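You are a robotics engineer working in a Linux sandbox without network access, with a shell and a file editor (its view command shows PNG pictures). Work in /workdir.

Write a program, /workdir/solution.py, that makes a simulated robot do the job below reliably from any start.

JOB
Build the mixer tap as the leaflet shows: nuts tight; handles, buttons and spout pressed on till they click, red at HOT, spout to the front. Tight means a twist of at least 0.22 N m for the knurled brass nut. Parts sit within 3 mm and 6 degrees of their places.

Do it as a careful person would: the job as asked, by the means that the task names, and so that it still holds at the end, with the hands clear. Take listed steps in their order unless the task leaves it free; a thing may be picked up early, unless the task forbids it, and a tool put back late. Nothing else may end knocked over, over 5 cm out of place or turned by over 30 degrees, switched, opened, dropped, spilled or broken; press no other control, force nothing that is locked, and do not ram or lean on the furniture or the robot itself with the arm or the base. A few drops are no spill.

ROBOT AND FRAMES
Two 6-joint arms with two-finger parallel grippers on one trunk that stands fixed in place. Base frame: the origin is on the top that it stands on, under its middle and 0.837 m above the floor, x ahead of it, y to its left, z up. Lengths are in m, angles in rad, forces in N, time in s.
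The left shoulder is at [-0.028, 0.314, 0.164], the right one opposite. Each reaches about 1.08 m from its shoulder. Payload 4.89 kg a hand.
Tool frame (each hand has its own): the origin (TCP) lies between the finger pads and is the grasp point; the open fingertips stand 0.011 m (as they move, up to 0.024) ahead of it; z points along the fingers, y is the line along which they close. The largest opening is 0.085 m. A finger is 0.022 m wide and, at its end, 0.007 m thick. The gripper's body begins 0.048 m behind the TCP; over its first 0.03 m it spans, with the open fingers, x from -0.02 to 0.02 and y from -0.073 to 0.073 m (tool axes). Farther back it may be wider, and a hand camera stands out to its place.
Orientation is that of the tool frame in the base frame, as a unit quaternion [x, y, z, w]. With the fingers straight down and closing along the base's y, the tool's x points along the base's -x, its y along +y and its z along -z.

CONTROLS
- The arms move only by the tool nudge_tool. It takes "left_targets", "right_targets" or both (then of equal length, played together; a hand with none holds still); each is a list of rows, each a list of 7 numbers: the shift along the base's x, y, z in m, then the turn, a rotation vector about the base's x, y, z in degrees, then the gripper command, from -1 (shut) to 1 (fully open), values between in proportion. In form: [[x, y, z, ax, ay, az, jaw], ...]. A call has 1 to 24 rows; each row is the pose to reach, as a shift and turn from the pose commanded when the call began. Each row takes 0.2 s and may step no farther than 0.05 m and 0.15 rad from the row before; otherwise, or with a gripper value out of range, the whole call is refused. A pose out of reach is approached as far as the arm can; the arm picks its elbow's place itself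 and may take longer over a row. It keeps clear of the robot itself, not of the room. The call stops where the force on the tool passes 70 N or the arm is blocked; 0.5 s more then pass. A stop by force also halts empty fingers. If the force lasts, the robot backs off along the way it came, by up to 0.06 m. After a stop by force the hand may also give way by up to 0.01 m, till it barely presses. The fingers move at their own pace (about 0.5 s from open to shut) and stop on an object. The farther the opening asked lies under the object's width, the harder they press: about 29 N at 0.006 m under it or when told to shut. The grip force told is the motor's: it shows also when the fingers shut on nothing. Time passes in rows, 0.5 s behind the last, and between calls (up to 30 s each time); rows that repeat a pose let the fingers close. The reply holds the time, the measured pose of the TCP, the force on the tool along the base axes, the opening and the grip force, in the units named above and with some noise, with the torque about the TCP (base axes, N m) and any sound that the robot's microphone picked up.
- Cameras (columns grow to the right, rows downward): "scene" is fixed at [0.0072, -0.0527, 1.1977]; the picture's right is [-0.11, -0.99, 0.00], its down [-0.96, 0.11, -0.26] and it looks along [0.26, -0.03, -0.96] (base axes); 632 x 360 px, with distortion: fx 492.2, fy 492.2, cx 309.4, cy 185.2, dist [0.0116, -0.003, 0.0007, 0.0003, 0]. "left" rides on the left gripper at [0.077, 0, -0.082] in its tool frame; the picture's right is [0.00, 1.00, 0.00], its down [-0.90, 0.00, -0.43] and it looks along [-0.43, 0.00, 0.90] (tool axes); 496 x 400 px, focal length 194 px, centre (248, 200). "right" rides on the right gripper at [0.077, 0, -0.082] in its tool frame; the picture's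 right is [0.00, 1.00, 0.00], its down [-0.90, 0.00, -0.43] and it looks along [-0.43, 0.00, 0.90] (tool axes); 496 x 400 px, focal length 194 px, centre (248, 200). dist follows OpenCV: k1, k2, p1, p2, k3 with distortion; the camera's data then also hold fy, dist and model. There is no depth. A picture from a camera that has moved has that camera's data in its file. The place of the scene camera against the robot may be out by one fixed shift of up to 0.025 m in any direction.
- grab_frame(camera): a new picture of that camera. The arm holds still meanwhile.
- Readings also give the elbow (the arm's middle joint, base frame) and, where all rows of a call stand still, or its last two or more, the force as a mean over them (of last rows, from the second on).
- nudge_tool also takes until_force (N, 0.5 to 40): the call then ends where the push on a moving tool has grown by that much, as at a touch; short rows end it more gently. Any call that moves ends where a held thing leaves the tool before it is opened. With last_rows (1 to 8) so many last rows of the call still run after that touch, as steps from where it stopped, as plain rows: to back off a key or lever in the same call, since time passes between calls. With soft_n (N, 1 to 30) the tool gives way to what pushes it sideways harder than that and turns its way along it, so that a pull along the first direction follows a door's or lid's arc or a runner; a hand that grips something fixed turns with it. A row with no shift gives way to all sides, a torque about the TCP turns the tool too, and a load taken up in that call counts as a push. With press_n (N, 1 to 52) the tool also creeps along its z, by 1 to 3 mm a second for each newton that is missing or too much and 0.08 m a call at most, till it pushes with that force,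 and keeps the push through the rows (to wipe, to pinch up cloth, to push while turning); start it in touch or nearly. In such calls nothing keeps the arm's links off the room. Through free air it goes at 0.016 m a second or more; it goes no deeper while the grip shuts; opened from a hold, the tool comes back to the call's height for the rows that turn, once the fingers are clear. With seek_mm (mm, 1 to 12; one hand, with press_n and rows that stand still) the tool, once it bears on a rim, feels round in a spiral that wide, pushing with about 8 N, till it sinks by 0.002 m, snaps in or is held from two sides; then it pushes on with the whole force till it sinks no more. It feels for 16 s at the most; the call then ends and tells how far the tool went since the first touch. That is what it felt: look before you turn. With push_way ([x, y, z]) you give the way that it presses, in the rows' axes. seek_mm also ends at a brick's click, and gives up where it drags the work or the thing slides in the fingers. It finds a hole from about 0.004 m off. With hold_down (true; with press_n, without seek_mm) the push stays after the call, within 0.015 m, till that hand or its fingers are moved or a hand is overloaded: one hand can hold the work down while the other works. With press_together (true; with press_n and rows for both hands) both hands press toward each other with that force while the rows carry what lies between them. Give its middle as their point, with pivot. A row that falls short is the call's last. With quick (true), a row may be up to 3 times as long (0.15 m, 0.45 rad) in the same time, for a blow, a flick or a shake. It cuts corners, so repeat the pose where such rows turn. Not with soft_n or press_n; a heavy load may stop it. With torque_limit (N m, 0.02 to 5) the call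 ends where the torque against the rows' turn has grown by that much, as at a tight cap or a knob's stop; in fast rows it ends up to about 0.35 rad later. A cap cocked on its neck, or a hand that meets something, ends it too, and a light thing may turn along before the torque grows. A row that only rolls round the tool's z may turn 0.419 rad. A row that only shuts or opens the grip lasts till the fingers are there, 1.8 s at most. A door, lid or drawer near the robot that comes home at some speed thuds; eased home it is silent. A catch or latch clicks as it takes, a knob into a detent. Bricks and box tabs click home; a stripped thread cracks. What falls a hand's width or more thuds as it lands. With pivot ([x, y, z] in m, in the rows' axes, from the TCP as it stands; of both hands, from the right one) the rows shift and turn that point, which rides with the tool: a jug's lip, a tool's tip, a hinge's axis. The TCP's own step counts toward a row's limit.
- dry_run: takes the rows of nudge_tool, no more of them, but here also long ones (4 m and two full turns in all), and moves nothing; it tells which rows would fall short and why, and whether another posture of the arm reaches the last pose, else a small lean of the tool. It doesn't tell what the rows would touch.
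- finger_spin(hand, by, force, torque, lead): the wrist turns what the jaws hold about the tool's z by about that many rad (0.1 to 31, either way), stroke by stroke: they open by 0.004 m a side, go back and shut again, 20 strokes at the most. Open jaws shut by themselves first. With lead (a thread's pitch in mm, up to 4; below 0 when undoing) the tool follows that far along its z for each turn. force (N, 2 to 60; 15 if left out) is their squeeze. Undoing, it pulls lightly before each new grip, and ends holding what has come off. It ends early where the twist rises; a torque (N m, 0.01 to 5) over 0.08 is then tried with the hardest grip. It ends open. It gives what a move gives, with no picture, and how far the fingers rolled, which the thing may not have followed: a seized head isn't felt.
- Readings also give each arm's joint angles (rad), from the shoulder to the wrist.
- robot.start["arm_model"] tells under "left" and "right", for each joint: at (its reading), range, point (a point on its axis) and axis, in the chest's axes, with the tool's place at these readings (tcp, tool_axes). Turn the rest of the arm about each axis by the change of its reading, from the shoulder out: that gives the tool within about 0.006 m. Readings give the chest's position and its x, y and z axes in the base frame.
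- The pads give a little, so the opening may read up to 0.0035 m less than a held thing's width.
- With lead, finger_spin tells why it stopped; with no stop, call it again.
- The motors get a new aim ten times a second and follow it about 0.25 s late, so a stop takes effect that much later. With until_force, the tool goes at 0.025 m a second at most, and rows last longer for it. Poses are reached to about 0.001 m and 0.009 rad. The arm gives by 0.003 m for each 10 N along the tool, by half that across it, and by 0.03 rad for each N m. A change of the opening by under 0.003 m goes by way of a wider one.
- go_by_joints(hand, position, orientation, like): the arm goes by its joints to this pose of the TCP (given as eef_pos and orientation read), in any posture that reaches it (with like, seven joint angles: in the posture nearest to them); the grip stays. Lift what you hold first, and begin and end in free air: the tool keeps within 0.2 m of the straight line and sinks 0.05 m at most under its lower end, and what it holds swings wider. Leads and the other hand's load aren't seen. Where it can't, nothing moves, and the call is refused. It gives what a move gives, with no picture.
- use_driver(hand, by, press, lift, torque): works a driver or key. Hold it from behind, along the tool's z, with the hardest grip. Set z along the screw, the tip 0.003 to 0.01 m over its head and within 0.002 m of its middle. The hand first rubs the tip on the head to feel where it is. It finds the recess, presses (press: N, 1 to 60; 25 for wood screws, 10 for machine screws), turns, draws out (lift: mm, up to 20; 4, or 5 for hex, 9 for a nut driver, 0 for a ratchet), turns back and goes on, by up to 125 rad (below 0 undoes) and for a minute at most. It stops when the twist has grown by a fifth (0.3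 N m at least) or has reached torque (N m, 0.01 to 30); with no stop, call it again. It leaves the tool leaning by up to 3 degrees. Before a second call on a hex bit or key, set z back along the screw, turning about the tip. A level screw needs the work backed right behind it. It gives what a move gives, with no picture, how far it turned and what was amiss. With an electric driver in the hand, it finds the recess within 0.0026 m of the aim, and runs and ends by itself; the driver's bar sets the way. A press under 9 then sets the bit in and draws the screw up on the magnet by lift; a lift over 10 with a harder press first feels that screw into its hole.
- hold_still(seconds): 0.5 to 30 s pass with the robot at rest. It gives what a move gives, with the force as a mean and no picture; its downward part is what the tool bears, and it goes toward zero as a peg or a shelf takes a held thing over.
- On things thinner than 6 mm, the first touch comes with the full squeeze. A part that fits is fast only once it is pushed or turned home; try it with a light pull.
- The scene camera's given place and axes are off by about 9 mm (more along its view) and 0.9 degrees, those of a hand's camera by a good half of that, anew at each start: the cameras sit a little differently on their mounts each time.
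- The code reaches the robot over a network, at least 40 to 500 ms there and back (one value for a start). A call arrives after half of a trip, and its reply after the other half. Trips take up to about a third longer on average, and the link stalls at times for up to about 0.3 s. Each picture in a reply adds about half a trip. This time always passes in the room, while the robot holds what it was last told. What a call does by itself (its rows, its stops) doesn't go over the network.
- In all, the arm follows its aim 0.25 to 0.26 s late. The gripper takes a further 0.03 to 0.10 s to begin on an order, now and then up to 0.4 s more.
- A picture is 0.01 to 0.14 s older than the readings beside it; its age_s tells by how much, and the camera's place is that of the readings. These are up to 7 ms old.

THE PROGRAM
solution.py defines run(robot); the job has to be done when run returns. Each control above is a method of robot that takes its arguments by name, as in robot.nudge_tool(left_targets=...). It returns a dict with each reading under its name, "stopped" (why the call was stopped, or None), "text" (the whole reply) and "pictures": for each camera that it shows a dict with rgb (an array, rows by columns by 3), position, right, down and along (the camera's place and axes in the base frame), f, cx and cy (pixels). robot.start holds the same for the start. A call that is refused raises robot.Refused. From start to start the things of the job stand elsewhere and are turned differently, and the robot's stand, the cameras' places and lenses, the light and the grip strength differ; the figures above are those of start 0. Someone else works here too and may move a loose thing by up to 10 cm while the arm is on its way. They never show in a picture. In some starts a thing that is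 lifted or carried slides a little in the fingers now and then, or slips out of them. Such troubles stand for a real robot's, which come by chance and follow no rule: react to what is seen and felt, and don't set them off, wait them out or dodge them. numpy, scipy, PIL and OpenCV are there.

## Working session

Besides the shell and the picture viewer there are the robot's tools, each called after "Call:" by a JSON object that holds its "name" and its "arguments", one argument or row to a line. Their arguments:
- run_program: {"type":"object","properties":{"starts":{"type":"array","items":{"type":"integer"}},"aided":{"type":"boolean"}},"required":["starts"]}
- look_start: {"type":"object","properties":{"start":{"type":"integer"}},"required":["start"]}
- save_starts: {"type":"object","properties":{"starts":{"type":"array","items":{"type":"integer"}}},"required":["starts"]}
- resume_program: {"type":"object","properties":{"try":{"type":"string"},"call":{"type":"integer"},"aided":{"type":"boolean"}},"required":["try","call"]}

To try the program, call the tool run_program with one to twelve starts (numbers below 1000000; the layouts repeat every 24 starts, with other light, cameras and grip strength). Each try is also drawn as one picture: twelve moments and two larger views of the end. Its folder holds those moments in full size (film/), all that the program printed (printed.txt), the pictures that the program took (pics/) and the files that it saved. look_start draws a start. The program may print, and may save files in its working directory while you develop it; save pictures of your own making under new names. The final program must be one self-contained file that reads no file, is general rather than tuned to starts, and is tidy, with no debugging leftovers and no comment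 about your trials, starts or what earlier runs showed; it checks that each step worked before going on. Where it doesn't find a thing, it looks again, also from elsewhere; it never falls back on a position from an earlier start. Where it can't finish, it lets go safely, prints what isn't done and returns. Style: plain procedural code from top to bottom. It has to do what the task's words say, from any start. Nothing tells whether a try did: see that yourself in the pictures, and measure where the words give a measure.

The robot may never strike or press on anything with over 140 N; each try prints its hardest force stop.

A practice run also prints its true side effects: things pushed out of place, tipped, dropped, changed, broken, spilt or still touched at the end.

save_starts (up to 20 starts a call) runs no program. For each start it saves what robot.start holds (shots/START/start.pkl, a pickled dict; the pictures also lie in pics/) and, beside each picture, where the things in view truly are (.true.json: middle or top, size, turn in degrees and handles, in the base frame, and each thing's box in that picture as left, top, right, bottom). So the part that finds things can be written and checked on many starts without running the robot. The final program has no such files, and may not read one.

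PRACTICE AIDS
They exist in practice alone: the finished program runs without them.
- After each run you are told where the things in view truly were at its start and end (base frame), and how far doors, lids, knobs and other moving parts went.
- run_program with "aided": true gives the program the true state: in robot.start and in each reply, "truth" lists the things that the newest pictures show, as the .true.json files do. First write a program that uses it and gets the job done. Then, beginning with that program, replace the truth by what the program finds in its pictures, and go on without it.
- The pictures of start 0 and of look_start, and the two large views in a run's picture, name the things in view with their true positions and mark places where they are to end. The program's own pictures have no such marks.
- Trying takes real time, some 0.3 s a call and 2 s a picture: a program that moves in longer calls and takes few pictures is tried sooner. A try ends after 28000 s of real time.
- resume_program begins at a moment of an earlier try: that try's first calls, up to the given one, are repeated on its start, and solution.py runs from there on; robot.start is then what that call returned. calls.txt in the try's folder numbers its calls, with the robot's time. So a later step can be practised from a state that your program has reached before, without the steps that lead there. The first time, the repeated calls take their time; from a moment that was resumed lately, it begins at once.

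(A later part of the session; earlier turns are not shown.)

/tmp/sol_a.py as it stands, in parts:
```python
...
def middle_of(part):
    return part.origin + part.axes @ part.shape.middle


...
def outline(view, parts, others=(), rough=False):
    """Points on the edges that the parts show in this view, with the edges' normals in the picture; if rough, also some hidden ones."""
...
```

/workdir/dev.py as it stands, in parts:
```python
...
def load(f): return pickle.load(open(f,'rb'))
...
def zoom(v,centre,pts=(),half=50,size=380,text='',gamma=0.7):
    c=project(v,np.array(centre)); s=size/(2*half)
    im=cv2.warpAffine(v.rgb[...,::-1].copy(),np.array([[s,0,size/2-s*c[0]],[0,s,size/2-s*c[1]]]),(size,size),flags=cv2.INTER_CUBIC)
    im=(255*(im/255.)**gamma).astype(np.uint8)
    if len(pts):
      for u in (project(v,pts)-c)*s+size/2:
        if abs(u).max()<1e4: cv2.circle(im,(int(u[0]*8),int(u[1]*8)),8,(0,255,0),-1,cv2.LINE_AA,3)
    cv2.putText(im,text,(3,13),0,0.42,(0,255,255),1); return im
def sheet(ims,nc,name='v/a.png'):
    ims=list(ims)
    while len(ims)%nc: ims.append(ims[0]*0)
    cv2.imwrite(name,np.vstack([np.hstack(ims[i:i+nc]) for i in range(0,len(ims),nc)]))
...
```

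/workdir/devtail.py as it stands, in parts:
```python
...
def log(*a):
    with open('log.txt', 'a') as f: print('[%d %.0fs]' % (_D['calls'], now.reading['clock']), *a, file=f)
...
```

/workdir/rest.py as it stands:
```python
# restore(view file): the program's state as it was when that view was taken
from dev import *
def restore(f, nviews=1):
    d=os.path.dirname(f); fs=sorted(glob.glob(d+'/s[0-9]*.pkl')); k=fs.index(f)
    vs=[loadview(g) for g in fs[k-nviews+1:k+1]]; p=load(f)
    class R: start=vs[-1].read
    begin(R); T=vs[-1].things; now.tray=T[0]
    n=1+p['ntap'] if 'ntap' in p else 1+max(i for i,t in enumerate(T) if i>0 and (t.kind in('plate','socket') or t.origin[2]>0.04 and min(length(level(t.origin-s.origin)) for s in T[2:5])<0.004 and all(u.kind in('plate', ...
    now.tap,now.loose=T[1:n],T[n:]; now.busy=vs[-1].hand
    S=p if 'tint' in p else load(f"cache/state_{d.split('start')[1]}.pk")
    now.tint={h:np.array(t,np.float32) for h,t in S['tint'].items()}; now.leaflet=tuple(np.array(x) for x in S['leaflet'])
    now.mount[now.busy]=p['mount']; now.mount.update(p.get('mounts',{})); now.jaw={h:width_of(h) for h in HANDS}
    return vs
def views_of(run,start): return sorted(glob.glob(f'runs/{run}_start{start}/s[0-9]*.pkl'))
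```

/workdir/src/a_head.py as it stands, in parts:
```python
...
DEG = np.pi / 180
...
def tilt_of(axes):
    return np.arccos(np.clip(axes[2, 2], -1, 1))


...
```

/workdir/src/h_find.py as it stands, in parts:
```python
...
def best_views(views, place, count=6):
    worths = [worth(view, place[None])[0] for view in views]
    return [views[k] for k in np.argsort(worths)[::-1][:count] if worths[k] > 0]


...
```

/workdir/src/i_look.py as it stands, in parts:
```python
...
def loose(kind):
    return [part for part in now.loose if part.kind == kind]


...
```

```bash
cd /workdir && cat >> rest.py <<'EOF'
def logof(run,start): return open(f'runs/{run}_start{start}/log.txt').read().split('\n')
def view_at(run,start,t):
    """file of the last view taken at or before clock t"""
    r=None
    for l in logof(run,start):
        m=re.match(r'\[\d+ (\d+)s\]    view (s\d+_\w+)',l)
        if m and int(m.group(1))<=t: r=m.group(2)
    return f'runs/{run}_start{start}/{r}.pkl'
KIND={'orange seal':'seal','valve cartridge':'cartridge','bell cover':'cover','riser pipe':'riser','coil spring':'spring','black collar':'collar','knurled brass nut':'nut','cross handle':'handle','swan neck':'spout','mixer body':'plate','blue parts board':'tray'}
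def truths(vs,kind):
    T={}
    for v in vs:
        for t in v.truth or []:
            if KIND.get(t['name'],t['name'])==kind: T[tuple(np.round(t['centre'],2))]=([int(round(x*1000)) for x in t['centre']],t['tilt'],t['yaw'])
    return list(T.values())
def show(vs,centre,parts=(),half=50,size=260,text=''):
    return [zoom(v,centre,np.vstack([np.zeros((0,3))]+[outline(v,[p])[0] for p in parts]),half=half,size=size,text=text) for v in vs]
EOF
cat > t40.py <<'EOF'
from rest import *
ims=[]
for s,t,c in ((319,960,(.39,-.47,.02)),(329,1180,(.35,-.45,.02)),(326,1400,(.367,-.064,.03))):
    vs=restore(view_at('035',s,t),4); print(s,truths(vs,'handle'),[(middle_of(p)*1000,tilt_of(p.axes)/DEG) for p in loose('handle')])
    vs=best_views(vs,np.array(c),4)
    ims+=show(vs,c,half=60,size=300,text=str(s)); ims+=[ims[0]*0]*(4-len(vs))
sheet(ims,4)
EOF
python3 t40.py
```

```text
319 [([387, -399, 25], 0, 174.0), ([392, -494, 25], 0, 170.0)] [(array([ 387.08, -399.3 ,   24.5 ]), np.float64(1.2074182697257333e-06)), (array([ 392.11, -494.08,   24.5 ]), np.float64(0.0))]
329 [([345, -438, 25], 153, 161.0), ([410, -23, 97], 0, -12.0)] []
326 [([332, -44, 96], 0, -3.0)] []
```

View /workdir/v/a.png

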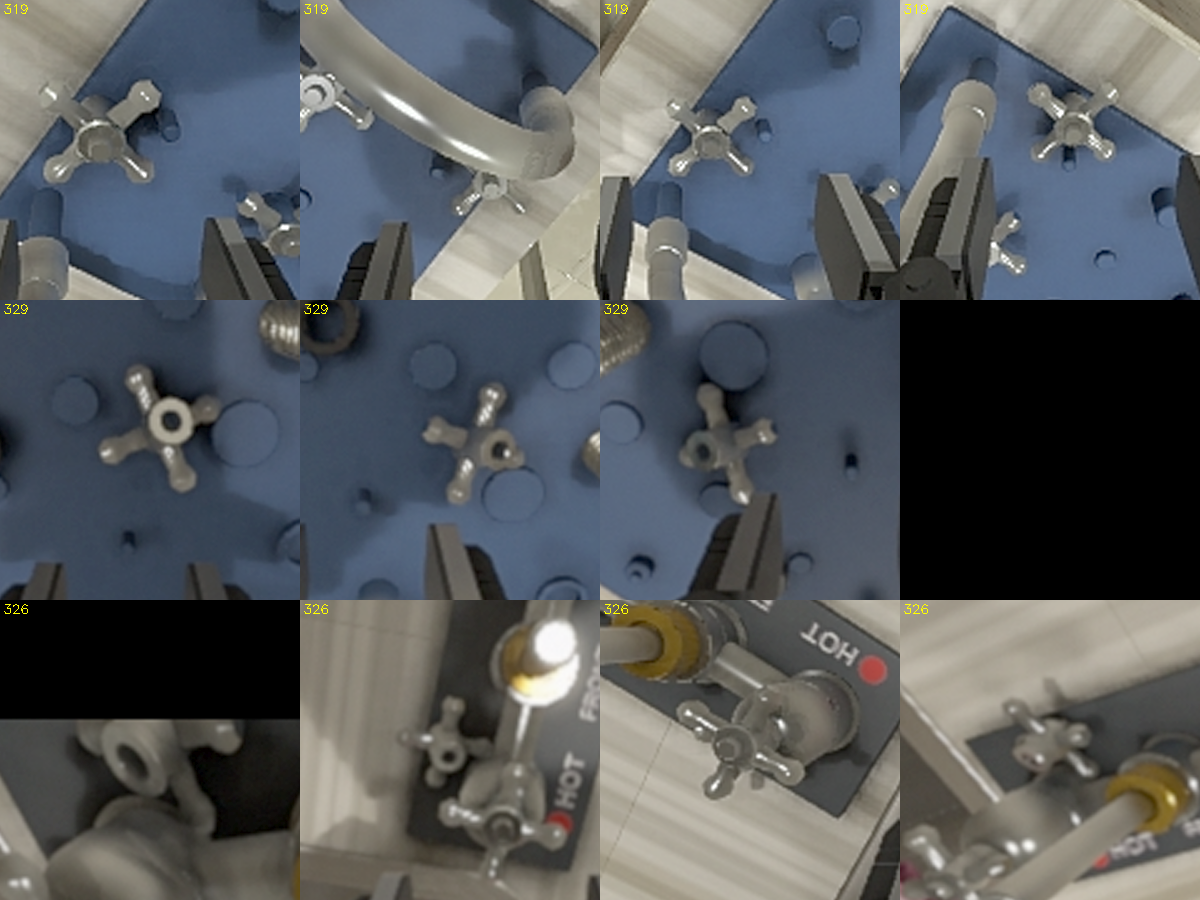

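```bash
cd /workdir && cat > pops.py <<'EOF'
import sys,re,glob
for f in sorted(glob.glob(f'runs/{sys.argv[1]}_*/log.txt')):
    L=open(f).read().split('\n')
    for i,l in enumerate(L):
        if "'pop'" in l:
            j=max(k for k in range(i) if '=====' in L[k]); print(f.split('/')[1][9:],L[j].split('=====')[1])
            for m in L[i-int(sys.argv[2]):i+int(sys.argv[3])]:
                m=re.sub(r' +',' ',m); m=re.sub(r"\[\d+ \d+s\] (\. nudge \w+ )?",'',m); m=m.replace("'until_force': ",'u').replace("'press_n': ",'P').replace(", 'push_way': [0, 0, -1]",''); m=re.sub(r"'stopped': 'stopped in row (\d+) \(\w+ hand\): touch'",r'T\1',m); m=re.sub(r'\[ ?\d+\.\d* -?[\d.]+ ([\d.]+) ?\] F',r'z\1 F',m)
                print('    ',m[:130])
EOF
python3 pops.py 035 2 2
```

```text
318  handle 1
     6 {P14.0} z114. F [-6.0, -0.9, 14.2] w 0.0355 foot [ 0.1 0.3 81. ] {'heard': 'snap'}
     1 z114. F [-5.4, 2.1, 0.0] w 0.0355 
     2 z114.1 F [0.4, 0.1, 0.3] w 0.0458 {'heard': 'pop'}
     2 z114.6 F [-0.8, -0.1, 1.6] w 0.0361 {'heard': 'snap'}
318  handle 1
     1 z114.6 F [-6.4, -2.8, 5.1] w 0.0361 
     is_fast True clicked True True
     2 z114.6 F [0.6, -0.3, -0.6] w 0.0462 {'heard': 'pop'}
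     2 z145.7 F [-0.1, 0.5, -0.5] w 0.0462 
318  handle 3
     1 z114.2 F [-0.3, -0.3, 0.6] w 0.0358 
     is_fast True clicked True True
     2 z114.2 F [-1.0, 0.3, -0.5] w 0.0461 {'heard': 'pop'}
     2 z114.4 F [-0.3, 1.6, 0.0] w 0.0359 
324  handle 3
     1 z114.2 F [1.5, 3.9, -1.0] w 0.0362 
     is_fast True clicked True True
     2 z114.4 F [0.5, 0.7, 0.3] w 0.0462 {'heard': 'pop'}
     2 z114.9 F [1.0, 3.8, 0.2] w 0.0361 {'heard': 'snap'}
324  handle 3
     1 z114.9 F [-1.9, 4.5, 2.9] w 0.0361 
     is_fast True clicked True True
     2 z114.8 F [-0.4, 0.4, -0.8] w 0.046 {'heard': 'pop'}
     2 z146. F [-0.1, 0.5, -0.6] w 0.046 
324  blue button 3
     6 {P6.0} z128.7 F [-0.1, 0.6, 5.6] w 0.0172 foot [ 0.2 -0.2 101.1] 
     1 z128.8 F [-0.1, 0.8, 3.2] w 0.0172 
     9 {u2.5} z130.8 F [0.6, -0.2, 1.3] w 0.0172 foot [ 1.2 -0.4 103.2] {'heard': 'pop'}
     1 z128.8 F [-0.1, 0.1, 0.7] w 0.0172 
324  blue button 3
     6 {P14.0} z128.4 F [-2.4, 2.2, 14.5] w 0.0172 foot [ 0.3 -0.3 100.8] {'heard': 'snap'}
     1 z128.6 F [-2.6, 2.5, 5.3] w 0.0172 
     2 z128.9 F [-1.1, 0.3, -0.2] w 0.0271 {'heard': 'pop'}
     2 z128.9 F [0.0, -1.0, -0.5] w 0.0177 
325  handle 1
     1 z114.1 F [2.8, 5.6, 1.5] w 0.036 
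     is_fast True clicked True True
     2 z114. F [0.3, 0.0, 0.5] w 0.0461 {'heard': 'pop'}
     2 z114.5 F [-0.6, -0.5, 0.4] w 0.0359 {'heard': 'snap'}
325  handle 1
     1 z114.5 F [4.7, 0.6, 2.4] w 0.0359 
     is_fast True clicked True True
     2 z114.5 F [-0.3, -0.3, 0.0] w 0.0466 {'heard': 'pop'}
     2 z145.5 F [-0.2, 0.9, 0.7] w 0.0466 
325  handle 3
     1 z113.6 F [-2.9, 2.4, 0.3] w 0.0359 
     is_fast True clicked True True
     2 z113.9 F [0.5, -0.2, 1.0] w 0.0461 {'heard': 'pop'}
     2 z114.4 F [-2.6, 1.5, 0.1] w 0.036 {'heard': 'snap'}
325  handle 3
     1 z114.4 F [0.0, -0.8, 0.0] w 0.036 
     is_fast True clicked True True
     2 z114.4 F [-0.7, -0.8, -0.1] w 0.0464 {'heard': 'pop'}
     2 z146.9 F [-0.6, 0.0, -0.2] w 0.0464 
```

```bash
cd /workdir && cat > t41.py <<'EOF'
from rest import *
for s in (313,318,320,322,324,325,326,328,329):
    L=logof('035',s); last=None; seg=[]
    for l in L:
        m=re.search(r'view (s\d+_\w+)',l)
        if m: last=m.group(1)
        if '=====' in l: seg=[]
        seg.append(l)
        if 'PLACED handle' in l or ('PLACED' in l and 'button' in l):
            p=load(f'runs/035_start{s}/{last}.pkl'); k,o,a=p['things'][p['ntap']]
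            near=[(t['name'].split()[-1][:4],*np.round((np.array(t['centre'])-o*[1,1,0])*1000).astype(int).tolist(),'t%d'%t['tilt'],int(t['yaw'])) for t in p['truth'] if np.hypot(*(np.array(t['centre'])-o)[:2])<0.01]
            sn=[re.sub(r'.*nudge (\w+) +\d+ (\{[^}]*\})?.*F (\[[^]]*\]) w (\S+) *(foot \[[^]]*\])?.*',r'\1 \2 \3 \5',x).replace("'push_way': [0, 0, -1]",'') for x in seg if "'snap'" in x][:1]
            print(s,k[:6],'POP' if any("'pop'" in x for x in seg) else '   ',near,re.sub(' +',' ',str(sn)))
EOF
python3 t41.py
```

```text
313 handle     [('seal', 1, 0, 47, 't0', -61), ('cove', 0, -1, 65, 't0', -54), ('cart', 0, 0, 76, 't0', 116), ('nut', 0, -1, 57, 't0', 16)] ["right {'press_n': 10.0, } [-1.2, -3.8, 8.6] foot [ 0.2 -0.7 82.6]"]
313 handle     [('seal', 0, 0, 45, 't0', -67), ('cart', 1, 0, 75, 't0', 26), ('cove', 0, 1, 63, 't0', 24), ('nut', 0, 0, 56, 't0', -156), ('hand', 0, 0, 96, 't0', -15)] ["right {'press_n': 10.0, } [-2.8, -1.2, 10.9] foot [-0. 0.2 81.5]"]
318 handle POP [('cart', 0, 0, 74, 't0', -58), ('cove', -1, 1, 63, 't0', -27), ('nut', -1, 0, 56, 't0', -57), ('hand', -1, 0, 95, 't0', 22)] ["right {'press_n': 14.0, } [-6.0, -0.9, 14.2] foot [ 0.1 0.3 81. ]"]
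318 handle POP [('seal', 0, 0, 45, 't0', -71), ('cove', 0, -1, 63, 't0', -59), ('cart', 1, 0, 74, 't0', 128), ('nut', 0, 0, 56, 't0', -133), ('hand', 0, 0, 95, 't0', 22)] ["right {'press_n': 10.0, } [1.2, 2.7, 3.1] foot [ 0.2 0.3 81.6]"]
318 red bu     [('cart', 0, 0, 74, 't0', -58), ('cove', -1, 1, 63, 't0', -27), ('nut', -1, 0, 56, 't0', -57), ('butt', -1, 0, 110, 't0', -75), ('hand', 0, 0, 95, 't0', 22)] ["left {'press_n': 10.0, } [-4.5, 2.9, 9.5] foot [ -0.8 -0. 105.2]"]
318 blue b     [('seal', 0, 0, 45, 't0', -71), ('cove', 0, -1, 63, 't0', -59), ('cart', 1, 0, 74, 't0', 128), ('nut', 0, 0, 56, 't0', -133), ('hand', 0, 0, 95, 't0', 22)] ["right {'press_n': 10.0, } [-3.9, 2.7, 10.0] foot [ -0.4 0.7 105. ]"]
320 handle     [('seal', 1, 0, 45, 't0', -56), ('cart', -1, 0, 74, 't0', -131), ('cove', 0, 0, 63, 't0', -93), ('nut', 0, 0, 56, 't0', -121), ('hand', 0, 0, 96, 't0', -34)] ["left {'until_force': 3.5} [3.0, 2.2, -3.5] foot [ 0.2 0.1 81.3]"]
320 handle     [('seal', 0, -1, 45, 't0', -55), ('cart', 0, 0, 74, 't0', -177), ('cove', 0, 0, 63, 't0', 86), ('nut', 0, 0, 56, 't0', 90)] ["right {'until_force': 2.5} [0.2, 4.6, 0.1] foot [ 0.7 0.4 80.7]"]
320 red bu     [('seal', 1, -1, 45, 't0', -56), ('cart', -1, -1, 74, 't0', -131), ('cove', 0, -1, 63, 't0', -93), ('nut', 0, -1, 56, 't0', -121), ('hand', 0, -1, 96, 't0', -34), ('butt', -1, -1, 112, 't0', -60)] []
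320 blue b     [('seal', 0, -1, 45, 't0', -55), ('cart', 0, 0, 74, 't0', -177), ('cove', 0, 0, 63, 't0', 86), ('nut', 0, 0, 56, 't0', 90)] ["left {'until_force': 3.5} [0.0, 0.5, -0.9] foot [ 0.1 0.5 106.5]"]
322 handle     [('seal', 0, 1, 45, 't0', -64), ('cove', 0, 1, 63, 't0', 19), ('cart', 1, 1, 74, 't0', 169), ('nut', 0, 0, 56, 't0', -121), ('hand', 0, 0, 96, 't0', 2)] ["right {'until_force': 3.5} [1.0, -1.3, -3.4] foot [ 0.9 0.6 80.8]"]
322 handle     [('seal', 1, 0, 45, 't0', -72), ('cart', 0, 0, 74, 't0', 49), ('cove', -1, 1, 63, 't0', 53), ('nut', 0, 1, 56, 't0', -82), ('hand', 0, 1, 96, 't0', 2)] ["right {'press_n': 14.0, } [-5.6, 0.5, 14.7] foot [-0.1 0.3 80.9]"]
322 red bu     [('seal', 0, 1, 45, 't0', -64), ('cove', 0, 1, 63, 't0', 19), ('cart', 1, 1, 74, 't0', 169), ('nut', 0, 0, 56, 't0', -121), ('hand', 0, 0, 96, 't0', 2), ('butt', 0, 0, 110, 't0', -14)] ["left {'press_n': 10.0, } [-3.3, 6.0, 11.9] foot [ 0.3 0.1 105.3]"]
324 handle     [('seal', 0, 1, 45, 't0', -70), ('cart', -1, 1, 74, 't0', -69), ('cove', 0, 1, 63, 't0', -60), ('nut', -1, 1, 56, 't0', 68), ('hand', -1, 1, 96, 't0', -120)] ["left {'press_n': 10.0, } [0.8, -5.2, 6.3] foot [-0.3 -0.6 80.9]"]
324 handle POP [('seal', 0, 0, 45, 't0', -68), ('cart', 1, 0, 74, 't0', -46), ('cove', 0, -1, 63, 't0', -142), ('nut', 0, 0, 56, 't0', 72)] ["right {'press_n': 10.0, } [-4.1, 4.6, 7.4] foot [ 0.1 0.4 80.9]"]
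324 red bu     [('seal', 0, 0, 45, 't0', -70), ('cart', -1, 0, 74, 't0', -69), ('cove', 0, 0, 63, 't0', -60), ('nut', -1, 0, 56, 't0', 68), ('hand', -1, 0, 96, 't0', -120), ('butt', -1, 0, 110, 't0', -47)] ["left {'until_force': 3.5} [0.5, -0.7, 0.7] foot [ -0.3 0.1 105.1]"]
325 handle POP [('cove', -1, 0, 63, 't0', -120), ('cart', 0, 0, 74, 't0', -116), ('hand', 0, 0, 95, 't0', -55)] ["right {'press_n': 6.0, } [4.5, -1.9, 5.2] foot [ 0.6 -0.3 81. ]"]
325 handle POP [('cove', -1, 1, 63, 't0', -33), ('nut', 0, 1, 56, 't0', 43), ('hand', 0, 1, 95, 't0', -56)] ["right {'press_n': 10.0, } [-3.4, 3.4, 10.3] foot [ 0.4 1.4 80.2]"]
325 red bu     [('cove', -1, 0, 63, 't0', -120), ('hand', 0, 0, 95, 't0', -55), ('butt', 0, 0, 110, 't0', -74)] ["left {'until_force': 3.5} [1.0, -0.7, -2.3] foot [ 0.1 -0.5 105.1]"]
326 handle     [('seal', -1, 0, 45, 't0', -70), ('cart', 0, 0, 74, 't0', -94), ('cove', 0, 0, 63, 't0', 135), ('nut', 0, -1, 56, 't0', 52), ('hand', 0, -1, 96, 't0', -3)] ["right {'until_force': 3.5} [-0.3, -0.1, -5.1] foot [ 0.5 0.2 81. ]"]
328 handle     [('seal', 0, -1, 45, 't0', -74), ('cove', 0, -1, 63, 't0', 58), ('cart', 1, 0, 74, 't0', 34), ('nut', 1, 0, 56, 't0', 70), ('hand', 1, 0, 96, 't0', 9)] ["right {'press_n': 10.0, } [-1.4, -5.3, 8.2] foot [ 0.1 -0.1 81. ]"]
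328 handle     [('seal', 0, -1, 45, 't0', -121), ('cart', 1, -1, 74, 't0', -56), ('cove', 0, -1, 63, 't0', 77), ('nut', 0, -1, 56, 't0', -19), ('hand', 0, -1, 96, 't0', 9)] ["right {'press_n': 6.0, } [5.9, -0.1, 3.1] foot [ 0.8 -0. 81. ]"]
328 red bu     [('seal', -1, 0, 45, 't0', -74), ('cove', -1, 0, 63, 't0', 58), ('cart', 0, 1, 74, 't0', 34), ('nut', 0, 1, 56, 't0', 70), ('butt', 0, 1, 110, 't0', -75)] ["left {'press_n': 10.0, } [-2.0, -1.6, 9.8] foot [ 0.2 -0.7 104.6]"]
328 blue b     [('seal', -1, -1, 45, 't0', -121), ('cart', 0, -1, 74, 't0', -56), ('cove', -1, -1, 63, 't0', 77), ('nut', -1, -1, 56, 't0', -19), ('hand', -1, -1, 96, 't0', 9)] ["left {'press_n': 10.0, } [-4.5, 3.1, 10.9] foot [ -0.9 -0.1 105.2]"]
329 handle     [('cove', 0, 0, 65, 't0', -30), ('cart', -1, 0, 76, 't0', -142), ('nut', -1, 0, 57, 't0', -105), ('hand', -1, 0, 97, 't0', -12)] ["right {'until_force': 3.5} [0.2, 1.0, -2.8] foot [-0.9 0.8 82.2]"]
```

```bash
cd /workdir && ls && wc -l src/*.py devtail.py
```

```text
__pycache__
build.sh
cache
calib.py
dev.py
dev0.py
devtail.py
e1.py
e2.py
e3.py
e4.py
e5.py
e6.py
e7.py
e8.py
e9.py
explib.py
fake.py
flow.py
geo.py
kin.py
layouts.pkl
layouts.py
lg.sh
mk.sh
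old
par.sh
pics
pops.py
prep.py
quick.py
rate.py
rect.py
rest.py
runs
sheet.py
shots
slips.py
sm.sh
solution.py
src
start0
state.py
sub.py
t1.py
t10.py
t11.py
t12.py
t13.py
t14.py
t15.py
t16.py
t17.py
t18.py
t19.py
t2.py
t20.py
t21.py
t22.py
t23.py
t24.py
t25.py
t26.py
t27.py
t28.py
t29.py
t3.py
t30.py
t31.py
t32.py
t33.py
t34.py
t4.py
t40.py
t41.py
t5.py
t6.py
t7.py
t8.py
t9.py
t_cal.py
tl.sh
truthlist.py
tt.sh
v
x1.py
x2.py
x3.py
   87 src/a_head.py
  141 src/b_robot.py
   83 src/c_kit.py
   75 src/d_room.py
  199 src/e_move.py
  125 src/f_cam.py
  100 src/g_fit.py
  257 src/h_find.py
   79 src/i_look.py
  150 src/j_grip.py
  322 src/k_steps.py
   64 src/z_run.py
   76 devtail.py
 1758 total
```

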